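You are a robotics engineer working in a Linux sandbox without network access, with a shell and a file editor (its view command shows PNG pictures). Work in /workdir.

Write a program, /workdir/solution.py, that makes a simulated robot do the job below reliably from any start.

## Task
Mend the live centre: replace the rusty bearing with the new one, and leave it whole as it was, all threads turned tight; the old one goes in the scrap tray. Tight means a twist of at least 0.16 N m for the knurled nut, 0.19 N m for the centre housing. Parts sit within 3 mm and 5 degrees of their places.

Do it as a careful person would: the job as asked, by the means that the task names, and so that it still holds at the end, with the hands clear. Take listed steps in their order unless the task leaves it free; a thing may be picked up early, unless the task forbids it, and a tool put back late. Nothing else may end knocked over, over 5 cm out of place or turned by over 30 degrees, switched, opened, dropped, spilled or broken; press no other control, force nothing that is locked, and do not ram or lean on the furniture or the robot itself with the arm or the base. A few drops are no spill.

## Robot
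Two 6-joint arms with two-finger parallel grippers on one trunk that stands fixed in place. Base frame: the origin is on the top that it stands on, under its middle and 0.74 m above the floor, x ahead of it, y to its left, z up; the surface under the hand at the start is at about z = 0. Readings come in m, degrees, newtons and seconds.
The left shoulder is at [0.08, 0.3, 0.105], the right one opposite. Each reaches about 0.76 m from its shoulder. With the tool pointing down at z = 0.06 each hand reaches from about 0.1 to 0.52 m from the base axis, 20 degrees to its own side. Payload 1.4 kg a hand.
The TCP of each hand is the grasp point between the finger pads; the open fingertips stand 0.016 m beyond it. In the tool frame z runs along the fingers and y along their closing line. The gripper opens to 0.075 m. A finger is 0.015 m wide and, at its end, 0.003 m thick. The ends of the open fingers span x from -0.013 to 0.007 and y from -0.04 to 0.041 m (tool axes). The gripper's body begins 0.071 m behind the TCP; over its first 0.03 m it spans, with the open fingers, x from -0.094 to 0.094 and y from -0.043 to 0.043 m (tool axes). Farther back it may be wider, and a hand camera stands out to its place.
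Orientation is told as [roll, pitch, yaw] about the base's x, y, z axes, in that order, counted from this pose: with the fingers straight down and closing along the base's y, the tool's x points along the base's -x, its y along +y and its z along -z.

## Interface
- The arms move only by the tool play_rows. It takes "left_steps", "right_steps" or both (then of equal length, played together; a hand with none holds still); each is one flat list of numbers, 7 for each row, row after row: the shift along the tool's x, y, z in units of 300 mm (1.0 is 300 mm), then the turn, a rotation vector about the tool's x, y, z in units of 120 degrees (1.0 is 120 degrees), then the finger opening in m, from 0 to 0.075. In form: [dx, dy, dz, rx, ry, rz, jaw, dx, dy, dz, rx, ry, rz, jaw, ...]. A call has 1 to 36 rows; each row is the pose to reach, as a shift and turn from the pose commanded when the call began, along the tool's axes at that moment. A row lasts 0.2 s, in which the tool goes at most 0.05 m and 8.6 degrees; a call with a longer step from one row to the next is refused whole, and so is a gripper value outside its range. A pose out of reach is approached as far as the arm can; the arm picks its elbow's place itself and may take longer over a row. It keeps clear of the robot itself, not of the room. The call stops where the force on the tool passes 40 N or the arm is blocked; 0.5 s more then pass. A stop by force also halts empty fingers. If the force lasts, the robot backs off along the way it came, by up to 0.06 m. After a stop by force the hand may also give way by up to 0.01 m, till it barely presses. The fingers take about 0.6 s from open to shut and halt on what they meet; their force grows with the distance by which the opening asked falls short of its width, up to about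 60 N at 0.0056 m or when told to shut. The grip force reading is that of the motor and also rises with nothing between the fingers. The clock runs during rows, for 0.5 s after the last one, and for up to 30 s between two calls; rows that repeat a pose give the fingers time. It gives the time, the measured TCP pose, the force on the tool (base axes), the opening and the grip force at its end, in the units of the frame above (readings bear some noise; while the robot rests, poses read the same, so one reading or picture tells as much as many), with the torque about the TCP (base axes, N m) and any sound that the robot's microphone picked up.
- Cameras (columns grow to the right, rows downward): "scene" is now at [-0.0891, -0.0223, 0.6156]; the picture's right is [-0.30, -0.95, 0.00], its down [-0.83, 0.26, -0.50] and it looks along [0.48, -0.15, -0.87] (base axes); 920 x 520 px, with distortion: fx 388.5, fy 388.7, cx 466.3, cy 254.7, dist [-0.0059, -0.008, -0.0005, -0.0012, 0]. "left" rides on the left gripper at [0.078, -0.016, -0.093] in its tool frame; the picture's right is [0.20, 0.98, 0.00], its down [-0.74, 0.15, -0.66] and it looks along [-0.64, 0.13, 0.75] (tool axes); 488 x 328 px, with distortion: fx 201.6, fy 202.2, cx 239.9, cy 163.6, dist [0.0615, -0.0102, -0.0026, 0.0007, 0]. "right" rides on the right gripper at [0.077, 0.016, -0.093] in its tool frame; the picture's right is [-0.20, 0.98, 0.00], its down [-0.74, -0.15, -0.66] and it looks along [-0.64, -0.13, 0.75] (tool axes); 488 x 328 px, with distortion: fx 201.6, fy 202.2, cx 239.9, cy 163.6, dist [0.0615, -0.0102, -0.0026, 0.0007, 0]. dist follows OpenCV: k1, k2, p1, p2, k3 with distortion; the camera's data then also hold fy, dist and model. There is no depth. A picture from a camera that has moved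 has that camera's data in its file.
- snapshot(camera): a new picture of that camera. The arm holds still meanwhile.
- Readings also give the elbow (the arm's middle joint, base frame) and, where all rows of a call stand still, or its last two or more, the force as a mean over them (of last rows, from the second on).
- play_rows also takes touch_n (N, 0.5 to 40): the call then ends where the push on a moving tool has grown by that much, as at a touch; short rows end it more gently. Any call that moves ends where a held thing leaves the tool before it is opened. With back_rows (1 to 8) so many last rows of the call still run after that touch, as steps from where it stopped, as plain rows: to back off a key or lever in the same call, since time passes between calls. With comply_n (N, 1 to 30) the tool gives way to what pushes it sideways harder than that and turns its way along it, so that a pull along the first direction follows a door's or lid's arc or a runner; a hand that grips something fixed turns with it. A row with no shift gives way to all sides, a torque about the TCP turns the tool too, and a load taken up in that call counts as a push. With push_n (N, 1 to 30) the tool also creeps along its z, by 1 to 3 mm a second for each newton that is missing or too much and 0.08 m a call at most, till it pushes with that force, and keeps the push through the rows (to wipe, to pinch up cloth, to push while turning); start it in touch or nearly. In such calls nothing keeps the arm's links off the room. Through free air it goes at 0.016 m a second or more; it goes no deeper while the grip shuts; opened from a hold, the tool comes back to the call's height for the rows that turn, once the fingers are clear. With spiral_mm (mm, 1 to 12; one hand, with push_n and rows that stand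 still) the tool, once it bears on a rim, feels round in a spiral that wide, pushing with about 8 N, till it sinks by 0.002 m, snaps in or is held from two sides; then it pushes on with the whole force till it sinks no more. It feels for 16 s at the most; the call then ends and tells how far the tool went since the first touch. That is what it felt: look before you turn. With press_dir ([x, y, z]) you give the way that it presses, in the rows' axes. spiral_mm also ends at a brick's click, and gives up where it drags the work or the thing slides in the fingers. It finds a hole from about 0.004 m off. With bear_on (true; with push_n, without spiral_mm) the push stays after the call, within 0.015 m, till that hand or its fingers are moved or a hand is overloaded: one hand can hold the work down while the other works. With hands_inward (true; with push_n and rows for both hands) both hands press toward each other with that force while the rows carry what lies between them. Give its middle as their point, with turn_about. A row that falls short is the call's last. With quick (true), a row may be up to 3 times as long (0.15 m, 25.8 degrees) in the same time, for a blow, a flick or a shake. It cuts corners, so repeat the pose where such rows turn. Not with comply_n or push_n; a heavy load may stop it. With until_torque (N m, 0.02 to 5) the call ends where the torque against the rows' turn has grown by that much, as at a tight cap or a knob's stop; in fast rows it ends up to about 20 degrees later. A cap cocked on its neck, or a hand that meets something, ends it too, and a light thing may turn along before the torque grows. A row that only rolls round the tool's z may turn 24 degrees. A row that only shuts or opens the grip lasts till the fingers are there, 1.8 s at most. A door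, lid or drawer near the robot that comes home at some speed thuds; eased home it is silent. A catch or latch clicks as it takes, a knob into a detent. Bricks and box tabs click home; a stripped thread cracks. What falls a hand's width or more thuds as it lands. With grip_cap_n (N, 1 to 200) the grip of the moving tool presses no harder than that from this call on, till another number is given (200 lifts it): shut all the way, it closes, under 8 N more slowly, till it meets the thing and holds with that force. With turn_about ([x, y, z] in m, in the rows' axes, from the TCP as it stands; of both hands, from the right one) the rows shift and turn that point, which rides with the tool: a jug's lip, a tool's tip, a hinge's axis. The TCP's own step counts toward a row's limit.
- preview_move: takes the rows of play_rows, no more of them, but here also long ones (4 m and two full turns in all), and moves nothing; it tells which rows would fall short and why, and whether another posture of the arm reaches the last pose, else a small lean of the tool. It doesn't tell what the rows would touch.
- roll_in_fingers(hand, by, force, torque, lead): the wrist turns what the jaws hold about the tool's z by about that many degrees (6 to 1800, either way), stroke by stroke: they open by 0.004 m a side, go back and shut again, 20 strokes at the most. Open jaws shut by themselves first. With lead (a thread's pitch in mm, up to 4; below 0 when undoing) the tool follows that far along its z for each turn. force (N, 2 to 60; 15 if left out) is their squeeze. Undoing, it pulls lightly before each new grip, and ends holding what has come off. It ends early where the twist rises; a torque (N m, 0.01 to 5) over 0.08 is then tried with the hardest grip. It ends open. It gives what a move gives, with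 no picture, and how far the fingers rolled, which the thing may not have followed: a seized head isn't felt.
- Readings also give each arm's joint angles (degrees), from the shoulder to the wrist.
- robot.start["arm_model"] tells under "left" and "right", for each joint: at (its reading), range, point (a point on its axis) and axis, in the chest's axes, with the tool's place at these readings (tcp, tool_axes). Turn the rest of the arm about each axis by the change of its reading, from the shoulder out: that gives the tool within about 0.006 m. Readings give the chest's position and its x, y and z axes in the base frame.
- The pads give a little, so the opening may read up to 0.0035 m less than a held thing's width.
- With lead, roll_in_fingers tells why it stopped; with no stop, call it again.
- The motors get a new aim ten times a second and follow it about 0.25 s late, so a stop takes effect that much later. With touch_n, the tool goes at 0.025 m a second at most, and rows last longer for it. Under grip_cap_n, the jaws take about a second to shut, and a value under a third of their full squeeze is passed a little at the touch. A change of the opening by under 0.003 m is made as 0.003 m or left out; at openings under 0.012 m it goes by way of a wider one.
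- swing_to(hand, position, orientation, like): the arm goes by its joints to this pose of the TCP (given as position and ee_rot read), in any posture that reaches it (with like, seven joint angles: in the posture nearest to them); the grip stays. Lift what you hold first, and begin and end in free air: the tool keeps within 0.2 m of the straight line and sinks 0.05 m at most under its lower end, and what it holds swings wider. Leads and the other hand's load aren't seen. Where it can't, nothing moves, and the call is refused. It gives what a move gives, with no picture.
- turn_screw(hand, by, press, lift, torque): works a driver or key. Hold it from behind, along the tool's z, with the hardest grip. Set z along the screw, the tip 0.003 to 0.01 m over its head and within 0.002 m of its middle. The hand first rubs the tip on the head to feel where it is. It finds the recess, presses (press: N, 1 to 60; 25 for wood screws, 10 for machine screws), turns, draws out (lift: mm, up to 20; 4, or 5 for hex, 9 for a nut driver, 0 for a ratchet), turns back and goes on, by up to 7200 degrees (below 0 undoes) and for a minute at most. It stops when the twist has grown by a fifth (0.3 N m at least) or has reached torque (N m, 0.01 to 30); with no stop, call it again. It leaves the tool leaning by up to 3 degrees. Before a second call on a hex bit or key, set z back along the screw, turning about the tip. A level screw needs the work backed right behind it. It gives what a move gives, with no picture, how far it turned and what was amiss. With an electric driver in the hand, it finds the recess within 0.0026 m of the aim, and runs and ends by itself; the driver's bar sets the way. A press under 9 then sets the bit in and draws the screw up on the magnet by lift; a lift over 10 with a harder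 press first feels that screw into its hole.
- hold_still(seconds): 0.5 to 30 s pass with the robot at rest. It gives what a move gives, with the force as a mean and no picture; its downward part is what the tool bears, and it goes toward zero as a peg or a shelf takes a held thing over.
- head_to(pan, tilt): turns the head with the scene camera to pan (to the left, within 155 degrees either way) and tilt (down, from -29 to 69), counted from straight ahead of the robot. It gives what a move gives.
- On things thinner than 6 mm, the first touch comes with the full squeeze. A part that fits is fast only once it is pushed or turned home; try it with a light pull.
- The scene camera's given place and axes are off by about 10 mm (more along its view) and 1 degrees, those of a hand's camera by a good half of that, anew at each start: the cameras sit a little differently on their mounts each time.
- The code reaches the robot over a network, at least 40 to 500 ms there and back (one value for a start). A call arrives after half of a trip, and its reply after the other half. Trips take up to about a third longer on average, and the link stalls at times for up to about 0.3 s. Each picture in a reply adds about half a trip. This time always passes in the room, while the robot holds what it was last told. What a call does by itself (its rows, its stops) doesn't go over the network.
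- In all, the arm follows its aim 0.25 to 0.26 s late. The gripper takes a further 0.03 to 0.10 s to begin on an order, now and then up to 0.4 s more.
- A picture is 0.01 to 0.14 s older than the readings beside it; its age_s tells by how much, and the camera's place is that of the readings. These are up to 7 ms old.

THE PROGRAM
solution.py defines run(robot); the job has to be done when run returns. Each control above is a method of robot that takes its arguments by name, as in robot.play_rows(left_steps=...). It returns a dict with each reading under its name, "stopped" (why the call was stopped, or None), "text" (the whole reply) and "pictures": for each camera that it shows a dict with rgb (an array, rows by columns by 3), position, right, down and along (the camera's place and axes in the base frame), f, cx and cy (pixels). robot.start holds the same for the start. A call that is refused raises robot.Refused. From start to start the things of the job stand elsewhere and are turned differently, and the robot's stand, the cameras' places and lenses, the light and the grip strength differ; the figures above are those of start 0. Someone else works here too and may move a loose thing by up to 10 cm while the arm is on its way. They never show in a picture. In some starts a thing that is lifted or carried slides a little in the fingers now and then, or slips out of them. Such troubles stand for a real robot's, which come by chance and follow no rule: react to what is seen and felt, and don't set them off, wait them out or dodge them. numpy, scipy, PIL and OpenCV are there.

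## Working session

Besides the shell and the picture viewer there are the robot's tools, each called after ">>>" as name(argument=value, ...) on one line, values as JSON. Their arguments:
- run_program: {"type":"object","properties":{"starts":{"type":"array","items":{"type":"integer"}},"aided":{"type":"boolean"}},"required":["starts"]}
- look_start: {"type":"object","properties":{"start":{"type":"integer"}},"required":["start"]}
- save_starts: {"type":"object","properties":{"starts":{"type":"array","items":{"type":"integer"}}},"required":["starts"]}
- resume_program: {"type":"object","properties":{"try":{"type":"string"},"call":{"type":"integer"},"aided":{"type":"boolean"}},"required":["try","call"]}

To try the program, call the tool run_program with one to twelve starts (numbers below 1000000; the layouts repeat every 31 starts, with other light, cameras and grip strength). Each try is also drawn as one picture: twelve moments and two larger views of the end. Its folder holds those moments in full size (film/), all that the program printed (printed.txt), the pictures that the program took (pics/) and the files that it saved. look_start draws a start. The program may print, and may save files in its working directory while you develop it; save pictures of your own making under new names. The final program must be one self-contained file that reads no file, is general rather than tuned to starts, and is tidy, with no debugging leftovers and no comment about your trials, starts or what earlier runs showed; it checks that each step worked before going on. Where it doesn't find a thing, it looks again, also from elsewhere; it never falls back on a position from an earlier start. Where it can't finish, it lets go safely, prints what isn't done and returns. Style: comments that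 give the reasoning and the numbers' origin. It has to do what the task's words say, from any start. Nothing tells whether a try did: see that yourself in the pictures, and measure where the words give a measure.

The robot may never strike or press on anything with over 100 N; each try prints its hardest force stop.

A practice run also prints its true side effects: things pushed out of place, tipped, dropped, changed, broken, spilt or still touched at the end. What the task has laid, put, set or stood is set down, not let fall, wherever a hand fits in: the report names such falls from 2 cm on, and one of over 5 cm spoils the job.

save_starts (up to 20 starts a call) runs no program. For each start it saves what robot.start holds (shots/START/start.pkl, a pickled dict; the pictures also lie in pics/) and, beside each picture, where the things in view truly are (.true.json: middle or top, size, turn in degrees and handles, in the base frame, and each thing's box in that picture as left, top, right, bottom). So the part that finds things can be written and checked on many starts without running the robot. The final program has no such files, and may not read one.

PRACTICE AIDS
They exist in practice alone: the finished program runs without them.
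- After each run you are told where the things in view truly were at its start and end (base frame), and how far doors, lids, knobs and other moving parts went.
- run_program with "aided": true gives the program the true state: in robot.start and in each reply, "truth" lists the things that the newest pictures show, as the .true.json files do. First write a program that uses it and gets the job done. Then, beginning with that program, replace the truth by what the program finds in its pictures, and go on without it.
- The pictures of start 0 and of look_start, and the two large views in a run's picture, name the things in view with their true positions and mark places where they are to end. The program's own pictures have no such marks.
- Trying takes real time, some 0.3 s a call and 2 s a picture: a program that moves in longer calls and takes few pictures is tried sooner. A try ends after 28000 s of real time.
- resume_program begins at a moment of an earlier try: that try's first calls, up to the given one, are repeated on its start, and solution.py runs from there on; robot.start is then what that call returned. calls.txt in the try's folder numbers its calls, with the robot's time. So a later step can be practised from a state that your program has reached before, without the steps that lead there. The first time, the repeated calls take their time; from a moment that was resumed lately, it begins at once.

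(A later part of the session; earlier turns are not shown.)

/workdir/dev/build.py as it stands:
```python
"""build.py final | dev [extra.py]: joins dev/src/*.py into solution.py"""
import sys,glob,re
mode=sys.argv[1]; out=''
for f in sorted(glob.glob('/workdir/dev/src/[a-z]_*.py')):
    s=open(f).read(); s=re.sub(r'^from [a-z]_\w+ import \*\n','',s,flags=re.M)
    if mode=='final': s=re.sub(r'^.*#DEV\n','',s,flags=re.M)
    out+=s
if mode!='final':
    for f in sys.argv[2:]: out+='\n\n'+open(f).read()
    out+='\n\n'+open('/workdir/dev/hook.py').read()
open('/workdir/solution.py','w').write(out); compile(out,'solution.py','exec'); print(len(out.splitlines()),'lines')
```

```bash
cd /workdir; cp -r dev/src /tmp/w/src_049; python3 dev/build.py dev
```

```text
2172 lines
```

>>> run_program(starts=[116,117,118,119,120,121,122,123,124,125,126,127], aided=true)

```text
start 116: the program ran to its end; ended at 737 s after 468 calls; force stops 0; side effects: none; picture: runs/049_start116/film.png
truly, at the start (base frame, m): new bearing middle [0.215, -0.172, 0.006], turned -80.0 degrees; centre housing middle [0.14, -0.16, 0.124], turned -90.0 degrees; scrap top [0.15, -0.49, 0.004], turned -88.0 degrees; leaflet middle [0.44, -0.192, 0.133], turned -98.0 degrees; scrap tray middle [0.15, -0.49, 0.013], turned -88.0 degrees
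truly, at the end (base frame, m): centre housing middle [0.14, -0.16, 0.124], turned 163.0 degrees; rusty bearing middle [0.15, -0.485, 0.01], turned 155.0 degrees; scrap top [0.15, -0.49, 0.004], turned -88.0 degrees; leaflet middle [0.44, -0.192, 0.133], turned -98.0 degrees
The knurled nut is tight: it stood a twist of 0.34 N m.
The centre housing is tight: it stood a twist of 0.40 N m.
The live centre is mended.

start 117: the program ran to its end; ended at 779 s after 452 calls; force stops 0; side effects: none; picture: runs/049_start117/film.png
truly, at the start (base frame, m): new bearing middle [0.238, 0.222, 0.006], turned 104.0 degrees; centre housing middle [0.19, -0.11, 0.124], turned -90.0 degrees; scrap tray middle [0.2, -0.44, 0.013], turned -88.0 degrees; leaflet middle [0.389, -0.031, 0.133], turned -91.0 degrees
truly, at the end (base frame, m): new bearing middle [0.19, -0.11, 0.058], turned -97.0 degrees; brass sleeve middle [0.19, -0.11, 0.07], turned -83.0 degrees; thrust race middle [0.19, -0.11, 0.083], turned -80.0 degrees; knurled nut middle [0.19, -0.11, 0.121], turned -56.0 degrees; centre housing middle [0.19, -0.11, 0.124], turned 129.0 degrees; rusty bearing middle [0.199, -0.44, 0.01], turned 166.0 degrees; scrap top [0.2, -0.44, 0.004], turned -88.0 degrees; leaflet middle [0.389, -0.031, 0.133], turned -91.0 degrees
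The knurled nut is tight: it stood a twist of 0.83 N m.
The centre housing is tight: it stood a twist of 0.66 N m.
The live centre is mended.

start 118: the program ran to its end; ended at 769 s after 464 calls; force stops 0; side effects: none; picture: runs/049_start118/film.png
truly, at the start (base frame, m): new bearing middle [0.209, 0.073, 0.006], turned 175.0 degrees; centre housing middle [0.19, -0.11, 0.124], turned -90.0 degrees; scrap tray middle [0.2, -0.44, 0.013], turned -88.0 degrees; leaflet middle [0.409, -0.004, 0.133], turned -77.0 degrees
truly, at the end (base frame, m): centre housing middle [0.19, -0.11, 0.124], turned 131.0 degrees; rusty bearing middle [0.2, -0.437, 0.01], turned 162.0 degrees; scrap top [0.2, -0.44, 0.004], turned -88.0 degrees; leaflet middle [0.409, -0.004, 0.133], turned -77.0 degrees
Brass spacer: the brass spacer slipped out; trying again.
Brass spacer: the brass spacer slipped out; trying again.
Looking for the brass spacer.
The knurled nut is tight: it stood a twist of 0.35 N m.
The centre housing is tight: it stood a twist of 0.47 N m.
The live centre is mended.

start 119: the program ran to its end; ended at 856 s after 452 calls; force stops 0; side effects: none; picture: runs/049_start119/film.png
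truly, at the start (base frame, m): new bearing middle [0.132, 0.174, 0.006], turned 110.0 degrees; centre housing middle [0.19, 0.09, 0.124], turned -90.0 degrees; scrap top [0.2, -0.24, 0.004], turned -88.0 degrees; scrap tray middle [0.2, -0.24, 0.013], turned -88.0 degrees; leaflet middle [0.419, 0.011, 0.133], turned -99.0 degrees
truly, at the end (base frame, m): centre housing middle [0.19, 0.09, 0.124], turned 132.0 degrees; rusty bearing middle [0.193, -0.24, 0.01], turned -49.0 degrees; scrap top [0.2, -0.24, 0.004], turned -88.0 degrees; scrap tray middle [0.2, -0.24, 0.013], turned -88.0 degrees; leaflet middle [0.419, 0.011, 0.133], turned -99.0 degrees
The knurled nut is tight: it stood a twist of 0.62 N m.
The centre housing is tight: it stood a twist of 0.39 N m.
The live centre is mended.

start 120: the program ran to its end; ended at 726 s after 417 calls; force stops 0; side effects: none; picture: runs/049_start120/film.png
truly, at the start (base frame, m): new bearing middle [0.167, 0.083, 0.006], turned -175.0 degrees; centre housing middle [0.19, -0.11, 0.124], turned -90.0 degrees; leaflet middle [0.45, -0.21, 0.133], turned -84.0 degrees; scrap tray middle [0.2, -0.44, 0.013], turned -88.0 degrees
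truly, at the end (base frame, m): centre housing middle [0.19, -0.11, 0.124], turned 133.0 degrees; rusty bearing middle [0.198, -0.438, 0.01], turned 160.0 degrees; scrap top [0.2, -0.44, 0.004], turned -88.0 degrees; leaflet middle [0.45, -0.21, 0.133], turned -84.0 degrees
The knurled nut is tight: it stood a twist of 0.33 N m.
The centre housing is tight: it stood a twist of 0.57 N m.
The live centre is mended.

start 121: the program ran to its end; ended at 978 s after 562 calls; force stops 0; side effects: none; picture: runs/049_start121/film.png
truly, at the start (base frame, m): new bearing middle [0.074, 0.163, 0.006], turned -179.0 degrees; centre housing middle [0.19, 0.09, 0.124], turned -90.0 degrees; scrap top [0.2, -0.24, 0.004], turned -88.0 degrees; leaflet middle [0.414, 0.129, 0.133], turned -102.0 degrees; scrap tray middle [0.2, -0.24, 0.013], turned -88.0 degrees
truly, at the end (base frame, m): centre housing middle [0.19, 0.09, 0.124], turned 159.0 degrees; rusty bearing middle [0.194, -0.241, 0.01], turned -161.0 degrees; scrap top [0.2, -0.24, 0.004], turned -88.0 degrees; leaflet middle [0.414, 0.129, 0.133], turned -102.0 degrees; scrap tray middle [0.2, -0.24, 0.013], turned -88.0 degrees
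The knurled nut did not go on; trying again.
The knurled nut is tight: it stood a twist of 0.57 N m.
The centre housing did not go on; trying again.
The centre housing did not go on; trying again.
The centre housing did not go on; trying again.
The centre housing did not go on; trying again.
The centre housing did not go on; trying again.
The centre housing did not go on; trying again.
The centre housing did not go on; trying again.
The centre housing did not go on; trying again.
The centre housing is tight: it stood a twist of 0.50 N m.
The live centre is mended.

start 122: the program ran to its end; ended at 775 s after 423 calls; force stops 0; side effects: none; picture: runs/049_start122/film.png
truly, at the start (base frame, m): new bearing middle [0.198, 0.084, 0.006], turned 156.0 degrees; centre housing middle [0.19, -0.11, 0.124], turned -90.0 degrees; scrap tray middle [0.2, -0.44, 0.013], turned -88.0 degrees; leaflet middle [0.409, -0.015, 0.133], turned -78.0 degrees
truly, at the end (base frame, m): centre housing middle [0.19, -0.11, 0.124], turned 133.0 degrees; rusty bearing middle [0.201, -0.44, 0.01], turned 165.0 degrees; scrap top [0.2, -0.44, 0.004], turned -88.0 degrees; leaflet middle [0.409, -0.015, 0.133], turned -78.0 degrees
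The knurled nut did not go on; trying again.
The knurled nut is tight: it stood a twist of 0.37 N m.
The centre housing is tight: it stood a twist of 0.54 N m.
The live centre is mended.

start 123: the program ran to its end; ended at 1021 s after 516 calls; force stops 0; side effects: none; picture: runs/049_start123/film.png
truly, at the start (base frame, m): new bearing middle [0.066, -0.137, 0.006], turned 152.0 degrees; centre housing middle [0.141, -0.085, 0.124], turned -45.0 degrees; scrap top [0.382, -0.311, 0.004], turned -43.0 degrees; scrap tray middle [0.382, -0.311, 0.013], turned -43.0 degrees; leaflet middle [0.254, 0.074, 0.133], turned -31.0 degrees
truly, at the end (base frame, m): centre housing middle [0.141, -0.085, 0.124], turned 149.0 degrees; rusty bearing middle [0.386, -0.313, 0.01], turned -116.0 degrees; scrap top [0.382, -0.311, 0.004], turned -43.0 degrees; leaflet middle [0.254, 0.074, 0.133], turned -31.0 degrees; scrap tray middle [0.382, -0.311, 0.013], turned -43.0 degrees
New bearing: the fingers shut to 53 mm, which is not its width; trying again.
The knurled nut is tight: it stood a twist of 0.78 N m.
Centre housing: the centre housing slipped out; trying again.
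The centre housing did not go on; trying again.
The centre housing did not go on; trying again.
The centre housing did not go on; trying again.
The centre housing is tight: it stood a twist of 0.39 N m.
The live centre is mended.

start 124: the program ran to its end; ended at 807 s after 494 calls; force stops 0; side effects: none; picture: runs/049_start124/film.png
truly, at the start (base frame, m): new bearing middle [0.106, 0.034, 0.006], turned -109.0 degrees; centre housing middle [0.14, -0.16, 0.124], turned -90.0 degrees; scrap tray middle [0.15, -0.49, 0.013], turned -88.0 degrees; leaflet middle [0.352, -0.253, 0.133], turned -82.0 degrees
truly, at the end (base frame, m): centre housing middle [0.14, -0.16, 0.124], turned -176.0 degrees; rusty bearing middle [0.151, -0.486, 0.01], turned 166.0 degrees; scrap top [0.15, -0.49, 0.004], turned -88.0 degrees; leaflet middle [0.352, -0.253, 0.133], turned -82.0 degrees
The knurled nut is tight: it stood a twist of 0.30 N m.
The centre housing is tight: it stood a twist of 0.49 N m.
The live centre is mended.

start 125: the program ran to its end; ended at 751 s after 473 calls; force stops 0; side effects: none; picture: runs/049_start125/film.png
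truly, at the start (base frame, m): new bearing middle [0.225, 0.278, 0.006], turned 112.0 degrees; centre housing middle [0.19, 0.19, 0.124], turned -90.0 degrees; scrap top [0.2, -0.14, 0.004], turned -88.0 degrees; leaflet middle [0.468, 0.167, 0.133], turned -84.0 degrees; scrap tray middle [0.2, -0.14, 0.013], turned -88.0 degrees
truly, at the end (base frame, m): centre housing middle [0.19, 0.19, 0.124], turned 132.0 degrees; rusty bearing middle [0.199, -0.137, 0.01], turned -22.0 degrees; scrap top [0.2, -0.14, 0.004], turned -88.0 degrees; leaflet middle [0.468, 0.167, 0.133], turned -84.0 degrees; scrap tray middle [0.2, -0.14, 0.013], turned -88.0 degrees
Thrust race: the thrust race slipped out; trying again.
Looking for the thrust race.
The knurled nut did not go on; trying again.
The knurled nut is tight: it stood a twist of 0.59 N m.
The centre housing did not go on; trying again.
The centre housing is tight: it stood a twist of 0.38 N m.
The live centre is mended.

start 126: the program ran to its end; ended at 806 s after 437 calls; force stops 0; side effects: none; picture: runs/049_start126/film.png
truly, at the start (base frame, m): new bearing middle [0.187, 0.076, 0.006], turned 82.0 degrees; centre housing middle [0.19, -0.11, 0.124], turned -90.0 degrees; scrap top [0.2, -0.44, 0.004], turned -88.0 degrees; scrap tray middle [0.2, -0.44, 0.013], turned -88.0 degrees; leaflet middle [0.391, -0.203, 0.133], turned -94.0 degrees
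truly, at the end (base frame, m): centre housing middle [0.19, -0.11, 0.124], turned 138.0 degrees; rusty bearing middle [0.198, -0.436, 0.01], turned 159.0 degrees; scrap top [0.2, -0.44, 0.004], turned -88.0 degrees; leaflet middle [0.391, -0.203, 0.133], turned -94.0 degrees
The knurled nut is tight: it stood a twist of 0.46 N m.
The centre housing is tight: it stood a twist of 0.43 N m.
The live centre is mended.

start 127: the program ran to its end; ended at 734 s after 464 calls; force stops 0; side effects: none; picture: runs/049_start127/film.png
truly, at the start (base frame, m): new bearing middle [0.205, 0.2, 0.006], turned 61.0 degrees; centre housing middle [0.19, 0.09, 0.124], turned -90.0 degrees; scrap top [0.2, -0.24, 0.004], turned -88.0 degrees; scrap tray middle [0.2, -0.24, 0.013], turned -88.0 degrees; leaflet middle [0.479, -0.049, 0.133], turned -99.0 degrees
truly, at the end (base frame, m): centre housing middle [0.19, 0.09, 0.124], turned 126.0 degrees; rusty bearing middle [0.197, -0.242, 0.01], turned -121.0 degrees; scrap top [0.2, -0.24, 0.004], turned -88.0 degrees; scrap tray middle [0.2, -0.24, 0.013], turned -88.0 degrees; leaflet middle [0.479, -0.049, 0.133], turned -99.0 degrees
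The new bearing did not go on; trying again.
The knurled nut is tight: it stood a twist of 0.65 N m.
The centre housing is tight: it stood a twist of 0.65 N m.
The live centre is mended.
```

```bash
cd /workdir; n=$(grep -n "=== centre housing: mount" runs/049_start121/out.txt | head -1 | cut -d: -f1); sed -n "$n,\$p" runs/049_start121/out.txt | grep -v "^    #" | cut -c1-200 | head -150; grep -n "mounted centre\|gauged" runs/049_start121/out.txt | cut -c1-200
```

```text
=== centre housing: mount
  stance yaw_rel 10 tilt 35 room 32
  loose centre housing [0.97: o0.97 c0.79 t0.86] [0.1938, 0.47, 0.0032, 0.0069, -0.014] off [ 5.2  -3.15  0.71] tint [-1.22 -0.09 -0.02]
  loose centre housing [0.82: o0.82 c0.80 t0.88] [0.1926, 0.4749, 0.0014, -0.001, -0.0138] off [-1.23  4.97 -1.77] tint [-1.22 -0.12 -0.02]
  loose centre housing [0.87: o0.87 c0.82 t0.86] [0.192, 0.4729, 0.0031, 0.0198, -0.0168] off [-0.52 -2.    1.7 ] tint [-1.2  -0.1  -0.02]
        T centre housing [0.19, 0.469, 0.117] tilt 1 z [0.039, 0.196]
=== centre housing: mount
  stance yaw_rel 0 tilt 34 room 11
        T centre housing [0.234, 0.163, 0.28] tilt 6 z [0.199, 0.361]
        T centre housing [0.187, 0.098, 0.218] tilt 2 z [0.139, 0.297]
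        T centre housing [0.187, 0.097, 0.211] tilt 2 z [0.132, 0.289]
  held centre housing [0.84: o0.84 c0.83 t0.75] [0.0027, -0.0005, 0.0011, 0.0033, -0.0401, 0.0] tint [-0.81 -0.09 -0.02]
  grasp [62.28 -0.51 93.99] level at 31.8
  held est-true mm [-0.9  -1.17  3.03] tilt est 4.4 true 2
  plumb miss [0.13 1.22] over 9.4
  plumb miss [1.35 1.59] over 8.7
        T centre housing [0.187, 0.098, 0.209] tilt 1 z [0.131, 0.288]
  plumb miss [ 0.92 -0.24] over 8.3
  plumb miss [0.83 0.15] over 8.3
  plumb miss [-1.18  0.49] over 8.4
  plumb miss [ 0.31 -1.49] over 7.4
  held est-true mm [-1.07 -1.55  3.09] tilt est 3.9 true 1
        T centre housing [0.187, 0.094, 0.205] tilt 2 z [0.126, 0.284]
  dipped to [-1.54 -2.32  2.98]
PRINT The centre housing did not go on; trying again.
        T centre housing [0.19, 0.091, 0.211] tilt 2 z [0.132, 0.291]
  stance yaw_rel 0 tilt 32 room 11
        T centre housing [0.185, 0.103, 0.206] tilt 2 z [0.126, 0.285]
  held centre housing [0.84: o0.84 c0.81 t0.80] [-0.0004, -0.0003, -0.0045, 0.0035, -0.0116, 0.0] tint [-1.17 -0.18 -0.04]
  grasp [67.95 -0.28 96.83] level at 33.4
  held est-true mm [-0.35 -0.74  2.61] tilt est 0.6 true 2
  stance yaw_rel 0 tilt 33 room 11
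        T centre housing [0.19, 0.094, 0.209] tilt 1 z [0.131, 0.288]
  held centre housing [0.86: o0.86 c0.83 t0.80] [-0.0005, -0.0002, -0.0044, 0.0036, -0.0107, 0.0] tint [-1.15 -0.08 -0.01]
  grasp [68.05 -0.23 96.7 ] level at 33.5
  held est-true mm [-0.32 -1.68  3.91] tilt est 2.0 true 1
  plumb miss [-0.66  2.86] over 8.1
  plumb miss [0.66 3.23] over 8.4
  plumb miss [-0.06  1.64] over 8.5
  plumb miss [0.45 0.75] over 8.9
        T centre housing [0.191, 0.097, 0.21] tilt 2 z [0.131, 0.289]
  plumb miss [-0.75 -0.94] over 8.9
        T centre housing [0.189, 0.096, 0.21] tilt 1 z [0.131, 0.289]
  plumb miss [1.49 0.58] over 9.1
  held est-true mm [-1.15 -2.    3.91] tilt est 1.4 true 1
        T centre housing [0.192, 0.091, 0.206] tilt 5 z [0.126, 0.287]
  dipped to [ 0.2  -1.68  5.12]
PRINT The centre housing did not go on; trying again.
        T centre housing [0.189, 0.091, 0.22] tilt 3 z [0.14, 0.299]
  stance yaw_rel 0 tilt 33 room 11
        T centre housing [0.188, 0.1, 0.212] tilt 2 z [0.133, 0.291]
  held centre housing [0.88: o0.88 c0.82 t0.81] [-0.0029, -0.0002, -0.0042, 0.0037, 0.0086, -0.0] tint [-1.03 -0.13 -0.01]
  grasp [69.93 -0.25 95.21] level at 34.6
  held est-true mm [-0.38 -1.2   3.58] tilt est 1.8 true 2
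  stance yaw_rel 0 tilt 35 room 11
        T centre housing [0.189, 0.099, 0.205] tilt 2 z [0.126, 0.285]
  held centre housing [0.88: o0.88 c0.80 t0.79] [-0.003, -0.0002, -0.0042, 0.0036, 0.0097, -0.0] tint [-1.14 -0.13 -0.  ]
  grasp [70.02 -0.25 95.12] level at 34.7
  held est-true mm [-0.94 -1.99  4.42] tilt est 1.3 true 2
  stance yaw_rel 0 tilt 35 room 11
        T centre housing [0.19, 0.096, 0.216] tilt 1 z [0.137, 0.294]
  held centre housing [0.92: o0.92 c0.82 t0.71] [-0.0031, -0.0002, -0.0042, 0.0036, 0.01, -0.0] tint [-0.79 -0.03 -0.  ]
  grasp [70.08 -0.2  95.04] level at 34.7
  held est-true mm [-1.49 -0.62  3.62] tilt est 3.6 true 1
  plumb miss [0.51 2.61] over 14.9
  plumb miss [0.94 2.9 ] over 15.5
        T centre housing [0.189, 0.098, 0.217] tilt 1 z [0.139, 0.295]
  plumb miss [0.46 1.59] over 16.4
  plumb miss [-0.18 -0.16] over 16.2
  held est-true mm [-0.36 -1.21  3.94] tilt est 3.3 true 1
        T centre housing [0.193, 0.09, 0.206] tilt 6 z [0.125, 0.287]
  dipped to [ 1.77 -3.19  5.42]
PRINT The centre housing did not go on; trying again.
        T centre housing [0.188, 0.089, 0.218] tilt 4 z [0.138, 0.298]
  stance yaw_rel 0 tilt 35 room 11
        T centre housing [0.188, 0.099, 0.212] tilt 3 z [0.132, 0.291]
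  held centre housing [0.84: o0.84 c0.83 t0.73] [-0.0073, -0.0002, -0.0038, 0.0039, 0.0457, -0.0] tint [-0.77 -0.05 -0.02]
  grasp [73.36 -0.22 92.4 ] level at 36.7
  held est-true mm [-0.81 -0.67  3.34] tilt est 1.0 true 3
  stance yaw_rel 0 tilt 37 room 11
        T centre housing [0.188, 0.097, 0.211] tilt 1 z [0.133, 0.29]
  held centre housing [0.90: o0.90 c0.83 t0.70] [-0.0075, -0.0002, -0.0037, 0.004, 0.0452, -0.0] tint [-0.77 -0.03 -0.01]
  grasp [73.39 -0.17 92.21] level at 36.7
  held est-true mm [-0.62 -0.53  4.32] tilt est 2.7 true 1
  plumb miss [-0.75  2.32] over 10.6
        T centre housing [0.185, 0.097, 0.21] tilt 1 z [0.132, 0.289]
  plumb miss [2.96 2.54] over 9.8
        T centre housing [0.187, 0.098, 0.21] tilt 1 z [0.131, 0.288]
  plumb miss [0.49 0.41] over 9.0
  plumb miss [-0.47  0.22] over 9.3
  held est-true mm [-1.01 -1.02  4.05] tilt est 2.4 true 1
        T centre housing [0.19, 0.094, 0.206] tilt 5 z [0.126, 0.287]
  dipped to [ 0.51 -1.07  3.82]
PRINT The centre housing did not go on; trying again.
        T centre housing [0.191, 0.086, 0.211] tilt 6 z [0.13, 0.292]
  stance yaw_rel 0 tilt 37 room 11
        T centre housing [0.187, 0.099, 0.214] tilt 3 z [0.134, 0.293]
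  held centre housing [0.90: o0.90 c0.83 t0.68] [-0.0116, -0.0002, -0.0032, 0.0039, 0.0812, -0.0] tint [-0.72 -0.01 -0.01]
  grasp [76.6  -0.18 89.48] level at 38.8
  held est-true mm [-2.03 -1.53  4.39] tilt est 1.2 true 3
  stance yaw_rel 0 tilt 39 room 11
        T centre housing [0.191, 0.1, 0.211] tilt 2 z [0.132, 0.29]
  held centre housing [0.88: o0.88 c0.87 t0.71] [-0.0118, -0.0002, -0.0032, 0.0039, 0.0829, -0.0] tint [-0.74 -0.06 -0.01]
  grasp [76.74 -0.2  89.4 ] level at 38.9
  held est-true mm [-0.28 -1.46  4.06] tilt est 2.7 true 2
  stance yaw_rel 0 tilt 39 room 11
        T centre housing [0.193, 0.094, 0.207] tilt 3 z [0.128, 0.287]
  held centre housing [0.90: o0.90 c0.84 t0.67] [-0.0117, -0.0002, -0.0032, 0.0039, 0.0825, -0.0] tint [-0.69 -0.01 -0.01]
  grasp [76.68 -0.2  89.42] level at 38.8
  held est-true mm [-1.35 -1.13  4.52] tilt est 2.2 true 2
  plumb miss [-4.52  1.73] over 7.8
        T centre housing [0.189, 0.091, 0.209] tilt 2 z [0.129, 0.288]
  plumb miss [-0.06  4.46] over 8.5
        T centre housing [0.188, 0.093, 0.208] tilt 3 z [0.129, 0.288]
  plumb miss [0.21 1.22] over 7.8
        T centre housing [0.19, 0.094, 0.208] tilt 3 z [0.129, 0.288]
  plumb miss [-1.54 -0.12] over 8.0
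  plumb miss [-0.3  -0.93] over 7.8
  plumb miss [-0.88  1.55] over 8.5
  held est-true mm [-1.64 -1.45  4.32] tilt est 1.6 true 3
        T centre housing [0.192, 0.085, 0.205] tilt 7 z [0.123, 0.286]
  dipped to [ 0.46 -8.52  4.18]
PRINT The centre housing did not go on; trying again.
        T centre housing [0.19, 0.092, 0.223] tilt 4 z [0.143, 0.304]
  stance yaw_rel 0 tilt 39 room 11
        T centre housing [0.188, 0.1, 0.212] tilt 4 z [0.132, 0.292]
  held centre housing [0.82: o0.82 c0.87 t0.52] [-0.0156, -0.0001, -0.0028, 0.0038, 0.1155, -0.0] tint [-0.52 -0.   -0.01]
  grasp [79.64 -0.15 86.85] level at 40.7
  held est-true mm [-0.76 -1.9   4.2 ] tilt est 1.1 true 4
  stance yaw_rel 0 tilt 41 room 11
        T centre housing [0.189, 0.098, 0.211] tilt 2 z [0.132, 0.29]
  held centre housing [0.23: o0.84 c0.89 t0.11] [-0.0161, -0.0001, -0.0027, 0.0044, 0.12, -0.0] tint [ 0.08 -0.    0.  ]
  grasp [79.99 -0.08 86.5 ] level at 41.0
  held est-true mm [-1.24 -1.21  4.4 ] tilt est 2.7 true 2
  plumb miss [3.01 0.16] over 10.7
        T centre housing [0.19, 0.095, 0.213] tilt 2 z [0.134, 0.292]
  plumb miss [2.01 3.81] over 12.4
        T centre housing [0.192, 0.097, 0.212] tilt 2 z [0.133, 0.291]
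  plumb miss [-0.95  1.  ] over 11.3
  plumb miss [-0.25  0.34] over 10.6
  held est-true mm [-1.8  -0.73  4.36] tilt est 2.9 true 2
        T centre housing [0.197, 0.086, 0.207] tilt 10 z [0.125, 0.29]
  dipped to [ 10.59 -11.87   6.38]
PRINT The centre housing did not go on; trying again.
        T centre housing [0.189, 0.087, 0.214] tilt 13 z [0.131, 0.297]
  stance yaw_rel 0 tilt 41 room 11
        T centre housing [0.186, 0.102, 0.214] tilt 10 z [0.131, 0.296]
  held centre housing [0.24: o0.24 c0.54 t0.13] [-0.0037, -0.0006, -0.0069, 0.0028, -0.0389, 0.0] tint [ 0.02 -0.    0.01]
  held centre housing [0.19: o0.80 c0.88 t0.10] [-0.0164, 0.0001, 0.0021, 0.0019, 0.1458, -0.0] tint [0.09 0.02 0.  ]
  grasp [90.95  0.04 74.13] level at 49.3
89:  mounted centre housing [0.76: o0.76 c0.83 t0.81] [0.19, 0.0911, 0.0518, 0.0] off [-0.33  1.05  0.83] tint [-1.25 -0.15 -0.03]
506:  gauged new bearing [0.67 0.46 0.  ]
557:  gauged brass spacer [ 0.81 -0.19  0.  ]
610:  gauged thrust race [-0.42  0.69  0.  ]
663:  gauged distance ring [1.03 0.12 0.  ]
713:  gauged red bearing [0.58 0.28 0.  ]
772:  gauged green seal [ 1.08 -0.16  0.  ]
```

```bash
cd /workdir; n=$(grep -n "=== centre housing: mount" runs/049_start123/out.txt | head -1 | cut -d: -f1); sed -n "$n,\$p" runs/049_start123/out.txt | grep -v "^    #" | cut -c1-200 | head -130; grep -n "mounted centre\|gauged" runs/049_start123/out.txt | cut -c1-200
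```

```text
=== centre housing: mount
  stance yaw_rel 0 tilt 35 room 92
  loose centre housing [0.87: o0.87 c0.76 t0.84] [0.3122, -0.5469, 0.0023, -0.0028, -0.0138] off [1.16 4.08 1.42] tint [-1.14 -0.13 -0.04]
  loose centre housing [0.96: o0.96 c0.86 t0.83] [0.3108, -0.5478, 0.0023, -0.0075, -0.0193] off [-1.41 -0.89  0.01] tint [-1.15 -0.15 -0.05]
        T centre housing [0.312, -0.555, 0.078] tilt 0 z [0.0, 0.156]
PRINT Centre housing: the centre housing slipped out; trying again.
=== centre housing: mount
  feet [0.97: o0.97 c0.86 t1.00] [0.0122, -0.0009, -0.0062, 0.0012, 0.0146, -0.0147]
  watch [0.42: o0.42 c0.33 t0.58] [0.3142, -0.5566, -0.0008, 0.0]
  spy centre housing [0.38: o0.38 c0.39 t0.61] [0.0819, -0.07, -0.0002, -0.0] tint [-0.63 -0.19 -0.04]
  rummage centre housing [0.40: o0.40 c0.34 t0.83] [0.2623, -0.513, -0.0022, 0.9292, -1.2388] lean 89
  stance yaw_rel 35 tilt 35 room 132
  loose centre housing [0.99: o0.99 c0.83 t0.86] [0.3155, -0.5542, 0.0041, 0.0038, -0.0187] off [-6.53  6.93  4.08] tint [-1.05 -0.13 -0.04]
  loose centre housing [0.97: o0.97 c0.86 t0.85] [0.3149, -0.5552, 0.0018, 0.0077, -0.0177] off [-0.58 -0.99 -2.24] tint [-1.05 -0.17 -0.04]
        T centre housing [0.316, -0.554, 0.118] tilt 0 z [0.04, 0.196]
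=== centre housing: mount
  stance yaw_rel 0 tilt 35 room 11
        T centre housing [0.213, -0.129, 0.236] tilt 3 z [0.157, 0.315]
        T centre housing [0.138, -0.094, 0.22] tilt 3 z [0.141, 0.299]
        T centre housing [0.145, -0.092, 0.207] tilt 2 z [0.128, 0.286]
  held centre housing [0.94: o0.94 c0.85 t0.80] [0.0009, 0.0004, 0.0016, -0.0014, -0.0247, -0.0] tint [-1.32 -0.12 -0.04]
  grasp [69.75  0.45 98.83] level at 33.5
  held est-true mm [-2.33  1.89  1.34] tilt est 2.8 true 2
  stance yaw_rel 0 tilt 33 room 11
        T centre housing [0.145, -0.087, 0.212] tilt 1 z [0.134, 0.291]
  held centre housing [0.94: o0.94 c0.84 t0.80] [0.0009, 0.0004, 0.0016, -0.0014, -0.0245, -0.0] tint [-1.32 -0.12 -0.04]
  grasp [69.76  0.43 98.83] level at 33.5
  held est-true mm [-2.28  0.58  1.55] tilt est 2.2 true 1
  plumb miss [-1.59 -3.72] over 9.2
        T centre housing [0.143, -0.09, 0.212] tilt 1 z [0.134, 0.291]
  plumb miss [-0.8  -1.03] over 9.6
  plumb miss [-0.37  0.35] over 9.4
  held est-true mm [-1.3   1.08  1.83] tilt est 1.5 true 0
        T centre housing [0.149, -0.081, 0.197] tilt 6 z [0.117, 0.277]
  dipped to [ 3.55  3.2  -5.88]
        T centre housing [0.139, -0.086, 0.183] tilt 2 z [0.104, 0.262]
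  stage 0.103 residual [-4.26  0.71  3.96]
        T centre housing [0.143, -0.087, 0.161] tilt 2 z [0.082, 0.24]
  stage 0.083 residual [-0.8   0.72  1.81]
        T centre housing [0.143, -0.087, 0.142] tilt 2 z [0.063, 0.22]
  stage 0.063 residual [-1.47 -0.22  2.01]
        T centre housing [0.146, -0.08, 0.143] tilt 7 z [0.062, 0.223]
  touch: over 14.9 depth 5 side [ 2.9  10.22]
  stage 0.051 residual [ 2.9  10.22 14.95]
        T centre housing [0.144, -0.084, 0.143] tilt 5 z [0.063, 0.222]
  stage 0.051 residual [ 1.31  5.18 14.52]
        T centre housing [0.143, -0.084, 0.134] tilt 3 z [0.054, 0.213]
  stage 0.051 residual [-1.12  3.44  5.93]
PRINT The centre housing did not go on; trying again.
        T centre housing [0.146, -0.085, 0.215] tilt 5 z [0.135, 0.295]
  stance yaw_rel 0 tilt 33 room 11
        T centre housing [0.139, -0.095, 0.214] tilt 2 z [0.135, 0.293]
  held centre housing [0.92: o0.92 c0.86 t0.80] [-0.007, 0.0002, 0.0018, -0.0017, 0.0407, 0.0] tint [-1.36 -0.12 -0.04]
  grasp [76.1   0.19 94.14] level at 37.2
  held est-true mm [-1.37  1.12  1.46] tilt est 0.3 true 2
  stance yaw_rel 0 tilt 37 room 11
        T centre housing [0.142, -0.093, 0.214] tilt 2 z [0.135, 0.293]
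  held centre housing [0.92: o0.92 c0.86 t0.79] [-0.0069, 0.0002, 0.0025, -0.0021, 0.0317, 0.0] tint [-1.36 -0.13 -0.04]
  grasp [75.6   0.25 93.7 ] level at 36.7
  held est-true mm [-3.02  0.82  1.63] tilt est 3.7 true 2
  plumb miss [-0.21 -1.65] over 11.4
        T centre housing [0.14, -0.094, 0.211] tilt 1 z [0.133, 0.29]
  plumb miss [-0.86  1.33] over 9.1
  plumb miss [-0.34 -0.42] over 9.6
  held est-true mm [-1.85  0.14  1.88] tilt est 3.5 true 2
        T centre housing [0.146, -0.087, 0.206] tilt 4 z [0.126, 0.286]
  dipped to [3.44 4.36 1.71]
PRINT The centre housing did not go on; trying again.
        T centre housing [0.15, -0.084, 0.215] tilt 6 z [0.135, 0.295]
  stance yaw_rel 0 tilt 37 room 11
        T centre housing [0.14, -0.094, 0.215] tilt 3 z [0.135, 0.294]
  held centre housing [0.84: o0.84 c0.86 t0.80] [-0.0151, 0.0005, 0.0035, -0.0022, 0.0974, 0.0] tint [-1.34 -0.14 -0.04]
  grasp [81.77  0.5  88.12] level at 40.5
  held est-true mm [-1.6   0.78  3.07] tilt est 0.2 true 3
  stance yaw_rel 0 tilt 40 room 11
        T centre housing [0.143, -0.092, 0.214] tilt 1 z [0.135, 0.292]
  held centre housing [0.88: o0.88 c0.85 t0.78] [-0.0152, 0.0005, 0.0031, -0.0016, 0.1027, 0.0] tint [-1.38 -0.13 -0.05]
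  grasp [82.04  0.51 88.4 ] level at 40.8
  held est-true mm [-3.11  1.16  1.47] tilt est 3.0 true 1
  plumb miss [ 1.64 -2.45] over 11.2
        T centre housing [0.142, -0.093, 0.212] tilt 0 z [0.133, 0.29]
  plumb miss [0.4  0.55] over 9.4
  plumb miss [0.49 0.13] over 8.8
  held est-true mm [-0.79  0.15  2.15] tilt est 2.8 true 0
        T centre housing [0.148, -0.083, 0.206] tilt 7 z [0.126, 0.287]
  dipped to [7.33 8.76 3.23]
PRINT The centre housing did not go on; trying again.
        T centre housing [0.146, -0.085, 0.212] tilt 10 z [0.131, 0.293]
  stance yaw_rel 0 tilt 41 room 11
        T centre housing [0.136, -0.097, 0.213] tilt 6 z [0.133, 0.293]
  held centre housing [0.14: o0.14 c0.54 t0.74] [-0.0008, 0.0002, 0.0012, -0.0013, -0.0256, -0.0] tint [-1.33 -0.2  -0.06]
  held centre housing [0.86: o0.86 c0.86 t0.79] [-0.0144, 0.0008, 0.0021, 0.0044, 0.1116, -0.0] tint [-1.3  -0.16 -0.04]
  grasp [91.6   1.29 77.4 ] level at 47.2
  held est-true mm [-3.77  0.18  2.9 ] tilt est 2.8 true 6
  stance yaw_rel 0 tilt 47 room 11
        T centre housing [0.141, -0.093, 0.212] tilt 1 z [0.134, 0.291]
  held centre housing [0.82: o0.82 c0.82 t0.78] [-0.0001, 0.0001, -0.0001, 0.0017, 0.0019, -0.0] tint [-1.35 -0.16 -0.04]
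  grasp [91.7   1.4  77.42] level at 47.3
  held est-true mm [-4.3   0.98  3.02] tilt est 3.5 true 1
  plumb miss [0.93 0.09] over 10.8
        T centre housing [0.141, -0.091, 0.213] tilt 1 z [0.135, 0.292]
  plumb miss [-1.58 -0.95] over 11.5
  plumb miss [-0.29  0.61] over 10.4
  plumb miss [-0.96 -1.17] over 11.4
  plumb miss [ 0.23 -0.44] over 10.6
  held est-true mm [-2.91  0.55  2.83] tilt est 3.6 true 1
        T centre housing [0.146, -0.082, 0.19] tilt 5 z [0.11, 0.27]
  dipped to [  0.32   0.27 -11.48]
        T centre housing [0.144, -0.087, 0.175] tilt 2 z [0.096, 0.254]
  stage 0.097 residual [-3.21 -0.79  2.82]
        T centre housing [0.145, -0.086, 0.155] tilt 2 z [0.076, 0.234]
  stage 0.077 residual [-2.35  0.32  2.99]
        T centre housing [0.145, -0.086, 0.141] tilt 0 z [0.063, 0.219]
  stage 0.057 residual [-1.9  -0.39  9.53]
        T centre housing [0.144, -0.085, 0.135] tilt 2 z [0.056, 0.213]
  stage 0.057 residual [-2.59  1.07  2.89]
        T centre housing [0.145, -0.081, 0.13] tilt 4 z [0.05, 0.209]
  touch: over 4.4 depth 5 side [-0.77  6.92]
  stage 0.051 residual [-0.77  6.92  4.44]
        T centre housing [0.141, -0.085, 0.129] tilt 0 z [0.051, 0.207]
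=== centre housing: mount
  swing [114. -70.  60.   8.]
  fixture [1.00: o1.00 c0.99 t0.98]  [ -0.38   0.38  -0.11  -3.83  -1.27   1.78 -15.99  -1.99   2.2   -0.4   -0.71] shift [ 0.11 -1.34 -0.21 -0.06 -0.25]
  swing [114. -70.  60.   8.]
  wound off [-1.93 -0.99 -0.66]
  stroke turned 2.95 by -129 
  wound off [-1.95 -2.32 -1.06]
  stroke turned 2.60 by -129 
  wound off [-1.32 -3.17 -0.79]
        T centre housing [0.141, -0.085, 0.127] tilt 0 z [0.049, 0.205]
94:  mounted centre housing [0.91: o0.91 c0.85 t0.78] [0.1427, -0.0865, 0.0514, -0.0] off [ 1.11 -1.93  0.41] tint [-1.36 -0.09 -0.03]
512:  gauged new bearing [-0.41  0.03  0.  ]
567:  gauged brass spacer [0.19 0.55 0.  ]
622:  gauged thrust race [0.01 0.21 0.  ]
685:  gauged distance ring [ 0.17 -0.01  0.  ]
740:  gauged red bearing [ 0.53 -0.31  0.  ]
798:  gauged green seal [ 0.34 -0.16  0.  ]
```

```bash
cd /workdir; for d in runs/04[2-59]_start*; do [ -f $d/out.txt ] || continue; h=$(grep -c "PRINT The centre housing did not go on" $d/out.txt); n=$(grep -c "PRINT The knurled nut did not go on" $d/out.txt); r=$(grep "did not go on" $d/out.txt | grep -vc "housing\|nut"); t=$(grep -c "trying again" $d/out.txt); echo "$(basename $d) H$h N$n R$r other$((t-h-n-r)) $(grep -c 'is mended' $d/out.txt)"; done | column -c 200
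```

```text
bash: column: command not found
```

```bash
cd /workdir; ls runs/049_start121/views | tail -40; grep -n "snapshot\|did not go on" runs/049_start121/out.txt | tail -40
```

```text
v310_left.jpg
v316_left.jpg
v320_head.jpg
v322_left.jpg
v327_left.jpg
v331_left.jpg
v340_left.jpg
v344_head.jpg
v346_left.jpg
v350_left.jpg
v354_left.jpg
v362_left.jpg
v371_left.jpg
v407_left.jpg
v410_head.jpg
v412_left.jpg
v414_left.jpg
v417_left.jpg
v423_left.jpg
v432_left.jpg
v434_left.jpg
v443_left.jpg
v445_left.jpg
v447_left.jpg
v454_left.jpg
v456_left.jpg
v463_left.jpg
v465_left.jpg
v467_left.jpg
v476_left.jpg
v478_left.jpg
v485_left.jpg
v487_left.jpg
v496_left.jpg
v498_left.jpg
v500_left.jpg
v509_left.jpg
v511_left.jpg
v527_left.jpg
v560_left.jpg
789:    #350 snapshot left
800:    #354 snapshot left
820:PRINT The knurled nut did not go on; trying again.
826:    #362 snapshot left
851:    #371 snapshot left
915:    #407 snapshot left
920:    #410 snapshot scene
925:    #412 snapshot left
928:    #414 snapshot left
932:    #417 snapshot left
945:    #423 snapshot left
965:PRINT The centre housing did not go on; trying again.
971:    #432 snapshot left
978:    #434 snapshot left
999:PRINT The centre housing did not go on; trying again.
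1005:    #443 snapshot left
1012:    #445 snapshot left
1019:    #447 snapshot left
1035:PRINT The centre housing did not go on; trying again.
1041:    #454 snapshot left
1048:    #456 snapshot left
1065:PRINT The centre housing did not go on; trying again.
1071:    #463 snapshot left
1078:    #465 snapshot left
1085:    #467 snapshot left
1107:PRINT The centre housing did not go on; trying again.
1113:    #476 snapshot left
1120:    #478 snapshot left
1137:PRINT The centre housing did not go on; trying again.
1143:    #485 snapshot left
1151:    #487 snapshot left
1172:PRINT The centre housing did not go on; trying again.
1178:    #496 snapshot left
1186:    #498 snapshot left
1194:    #500 snapshot left
1215:PRINT The centre housing did not go on; trying again.
1221:    #509 snapshot left
1229:    #511 snapshot left
1278:    #527 snapshot left
1335:    #560 snapshot left
```

```bash
cd /workdir; for d in runs/04[2-59]_start*; do [ -f $d/out.txt ] || continue; h=$(grep -c "PRINT The centre housing did not go on" $d/out.txt); n=$(grep -c "PRINT The knurled nut did not go on" $d/out.txt); r=$(grep "did not go on" $d/out.txt | grep -vc "housing\|nut"); t=$(grep -c "trying again" $d/out.txt); echo -n "$(basename $d) H$h N$n R$r o$((t-h-n-r)) $(grep -c 'is mended' $d/out.txt) | "; done | fold -w 200; sed -n 935,1000p runs/049_start121/out.txt | cut -c1-180
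```

```text
042_start3 H0 N0 R0 o37 0 | 042_start9 H0 N0 R0 o9 0 | 043_start1 H0 N0 R0 o13 0 | 043_start12 H0 N0 R0 o37 0 | 043_start5 H0 N0 R0 o35 0 | 043_start9 H0 N0 R0 o9 0 | 044_start35 H0 N0 R0 o1 1 | 044_s
tart37 H0 N1 R0 o1 1 | 044_start50 H0 N0 R0 o0 1 | 044_start59 H0 N1 R0 o0 1 | 044_start61 H0 N1 R0 o0 1 | 044_start68 H0 N0 R0 o2 1 | 044_start72 H0 N0 R1 o30 0 | 044_start75 H0 N3 R4 o0 1 | 044_star
t81 H0 N0 R0 o1 1 | 044_start92 H0 N0 R1 o0 1 | 044_start97 H0 N0 R1 o3 1 | 044_start99 H0 N0 R0 o0 1 | 045_start105 H0 N0 R0 o0 1 | 045_start106 H0 N6 R4 o1 1 | 045_start107 H0 N0 R0 o0 1 | 045_start
108 H0 N0 R0 o0 1 | 045_start109 H0 N0 R0 o0 1 | 045_start110 H0 N1 R0 o0 1 | 045_start111 H0 N0 R0 o0 1 | 045_start112 H0 N0 R1 o0 1 | 045_start113 H0 N1 R0 o0 1 | 045_start114 H0 N0 R0 o0 1 | 045_st
art115 H0 N1 R0 o0 1 | 045_start72 H0 N0 R0 o1 1 | 049_start116 H0 N0 R0 o0 1 | 049_start117 H0 N0 R0 o0 1 | 049_start118 H0 N0 R0 o2 1 | 049_start119 H0 N0 R0 o0 1 | 049_start120 H0 N0 R0 o0 1 | 049_
start121 H8 N1 R0 o0 1 | 049_start122 H0 N1 R0 o0 1 | 049_start123 H3 N0 R0 o2 1 | 049_start124 H0 N0 R0 o0 1 | 049_start125 H1 N1 R0 o1 1 | 049_start126 H0 N0 R0 o0 1 | 049_start127 H0 N0 R1 o0 1 |     #419 t=745.1 play_ l n=6 p=[197.1, 458.2, 146.0] e=[2.9, -29.9, 62.3] F=[-1.5, -0.7, -8.6] Tz=-0.02 o=0.0223 g=59.9 
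        T centre housing [0.19, 0.469, 0.117] tilt 1 z [0.039, 0.196]
=== centre housing: mount
  stance yaw_rel 0 tilt 34 room 11
    #420 t=749.0 play_ l n=14 p=[238.4, 171.3, 305.4] e=[-1.8, -35.7, -32.8] F=[-0.8, 2.1, -9.3] Tz=0.08 o=0.0223 g=60.3 
        T centre housing [0.234, 0.163, 0.28] tilt 6 z [0.199, 0.361]
    #421 t=750.8 play_ l n=5 p=[194.1, 109.1, 245.1] e=[-1.7, -32.3, -56.5] F=[1.5, -1.5, -2.4] Tz=0.01 o=0.0223 g=60.3 
        T centre housing [0.187, 0.098, 0.218] tilt 2 z [0.139, 0.297]
    #422 t=752.1 play_ l n=3 p=[195.6, 108.2, 238.1] e=[-1.3, -32.1, -56.9] F=[1.2, -1.0, -3.0] Tz=0.01 o=0.0223 g=60.0 
        T centre housing [0.187, 0.097, 0.211] tilt 2 z [0.132, 0.289]
    #423 snapshot left
  held centre housing [0.84: o0.84 c0.83 t0.75] [0.0027, -0.0005, 0.0011, 0.0033, -0.0401, 0.0] tint [-0.81 -0.09 -0.02]
  grasp [62.28 -0.51 93.99] level at 31.8
  held est-true mm [-0.9  -1.17  3.03] tilt est 4.4 true 2
  plumb miss [0.13 1.22] over 9.4
    #424 t=754.3 play_ l n=5 p=[194.5, 107.9, 237.3] e=[-1.6, -31.9, -57.3] F=[1.9, -1.5, -3.7] Tz=0.01 o=0.0223 g=59.5 
  plumb miss [1.35 1.59] over 8.7
    #425 t=756.1 play_ l n=5 p=[194.8, 109.3, 236.9] e=[-1.2, -31.7, -57.3] F=[0.9, -0.3, -3.1] Tz=-0.01 o=0.0223 g=60.2 
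        T centre housing [0.187, 0.098, 0.209] tilt 1 z [0.131, 0.288]
  plumb miss [ 0.92 -0.24] over 8.3
    #426 t=757.9 play_ l n=5 p=[194.7, 109.0, 236.8] e=[-1.3, -31.7, -57.3] F=[1.4, -0.8, -4.2] Tz=0.01 o=0.0223 g=60.1 
  plumb miss [0.83 0.15] over 8.3
    #427 t=759.6 play_ l n=5 p=[196.1, 108.7, 236.9] e=[-0.9, -32.0, -57.4] F=[1.7, -1.0, -3.4] Tz=0.05 o=0.0223 g=59.5 
  plumb miss [-1.18  0.49] over 8.4
    #428 t=761.4 play_ l n=5 p=[195.1, 110.0, 236.0] e=[-0.9, -31.5, -57.4] F=[1.5, -0.1, -5.3] Tz=0.01 o=0.0223 g=60.4 
  plumb miss [ 0.31 -1.49] over 7.4
  held est-true mm [-1.07 -1.55  3.09] tilt est 3.9 true 1
    #429 t=763.1 play_ l n=5 p=[197.7, 103.6, 231.4] e=[-1.0, -29.6, -57.6] F=[-2.9, 4.3, 6.5] Tz=0.05 o=0.0223 g=60.2 
        T centre housing [0.187, 0.094, 0.205] tilt 2 z [0.126, 0.284]
  dipped to [-1.54 -2.32  2.98]
PRINT The centre housing did not go on; trying again.
    #430 t=764.1 play_ l n=1 p=[201.1, 101.8, 239.5] e=[-0.7, -30.0, -48.8] F=[-0.1, 2.9, -8.9] Tz=-0.05 o=0.0223 g=59.9 
        T centre housing [0.19, 0.091, 0.211] tilt 2 z [0.132, 0.291]
  stance yaw_rel 0 tilt 32 room 11
    #431 t=765.5 play_ l n=3 p=[195.1, 113.2, 238.8] e=[-1.5, -29.9, -56.1] F=[-0.2, -1.0, -4.6] Tz=0.07 o=0.0223 g=60.0 
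        T centre housing [0.185, 0.103, 0.206] tilt 2 z [0.126, 0.285]
    #432 snapshot left
  held centre housing [0.84: o0.84 c0.81 t0.80] [-0.0004, -0.0003, -0.0045, 0.0035, -0.0116, 0.0] tint [-1.17 -0.18 -0.04]
  grasp [67.95 -0.28 96.83] level at 33.4
  held est-true mm [-0.35 -0.74  2.61] tilt est 0.6 true 2
  stance yaw_rel 0 tilt 33 room 11
    #433 t=767.3 play_ l n=3 p=[199.3, 103.5, 242.9] e=[-1.7, -31.3, -56.0] F=[-1.8, 2.4, -9.2] Tz=-0.07 o=0.022 g=60.1 
        T centre housing [0.19, 0.094, 0.209] tilt 1 z [0.131, 0.288]
    #434 snapshot left
  held centre housing [0.86: o0.86 c0.83 t0.80] [-0.0005, -0.0002, -0.0044, 0.0036, -0.0107, 0.0] tint [-1.15 -0.08 -0.01]
  grasp [68.05 -0.23 96.7 ] level at 33.5
  held est-true mm [-0.32 -1.68  3.91] tilt est 2.0 true 1
  plumb miss [-0.66  2.86] over 8.1
    #435 t=769.5 play_ l n=5 p=[198.5, 103.5, 243.0] e=[-2.0, -31.1, -56.1] F=[-0.8, 1.9, -9.8] Tz=0.0 o=0.022 g=59.8 
  plumb miss [0.66 3.23] over 8.4
    #436 t=771.2 play_ l n=5 p=[199.0, 104.5, 243.1] e=[-1.7, -30.9, -55.9] F=[-1.5, 1.3, -9.2] Tz=-0.02 o=0.022 g=60.3 
  plumb miss [-0.06  1.64] over 8.5
    #437 t=773.0 play_ l n=5 p=[198.5, 105.2, 243.4] e=[-1.7, -30.7, -55.9] F=[-0.4, 0.6, -8.8] Tz=0.01 o=0.022 g=60.2 
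  plumb miss [0.45 0.75] over 8.9
    #438 t=774.8 play_ l n=5 p=[199.1, 106.4, 243.5] e=[-1.2, -30.6, -55.9] F=[-0.3, 1.5, -9.2] Tz=-0.03 o=0.022 g=59.5 
        T centre housing [0.191, 0.097, 0.21] tilt 2 z [0.131, 0.289]
  plumb miss [-0.75 -0.94] over 8.9
    #439 t=776.5 play_ l n=5 p=[197.9, 105.5, 243.6] e=[-1.8, -30.6, -55.9] F=[-1.0, 0.7, -9.6] Tz=-0.02 o=0.022 g=60.5 
        T centre housing [0.189, 0.096, 0.21] tilt 1 z [0.131, 0.289]
  plumb miss [1.49 0.58] over 9.1
  held est-true mm [-1.15 -2.    3.91] tilt est 1.4 true 1
    #440 t=778.3 play_ l n=5 p=[202.5, 99.4, 239.6] e=[-1.4, -28.3, -55.9] F=[-1.8, 2.8, 1.9] Tz=-0.02 o=0.022 g=60.3 
        T centre housing [0.192, 0.091, 0.206] tilt 5 z [0.126, 0.287]
  dipped to [ 0.2  -1.68  5.12]
PRINT The centre housing did not go on; trying again.
    #441 t=779.3 play_ l n=1 p=[200.5, 102.0, 253.4] e=[-0.7, -30.8, -47.8] F=[1.0, 0.0, -7.2] Tz=-0.06 o=0.022 g=60.1 
```

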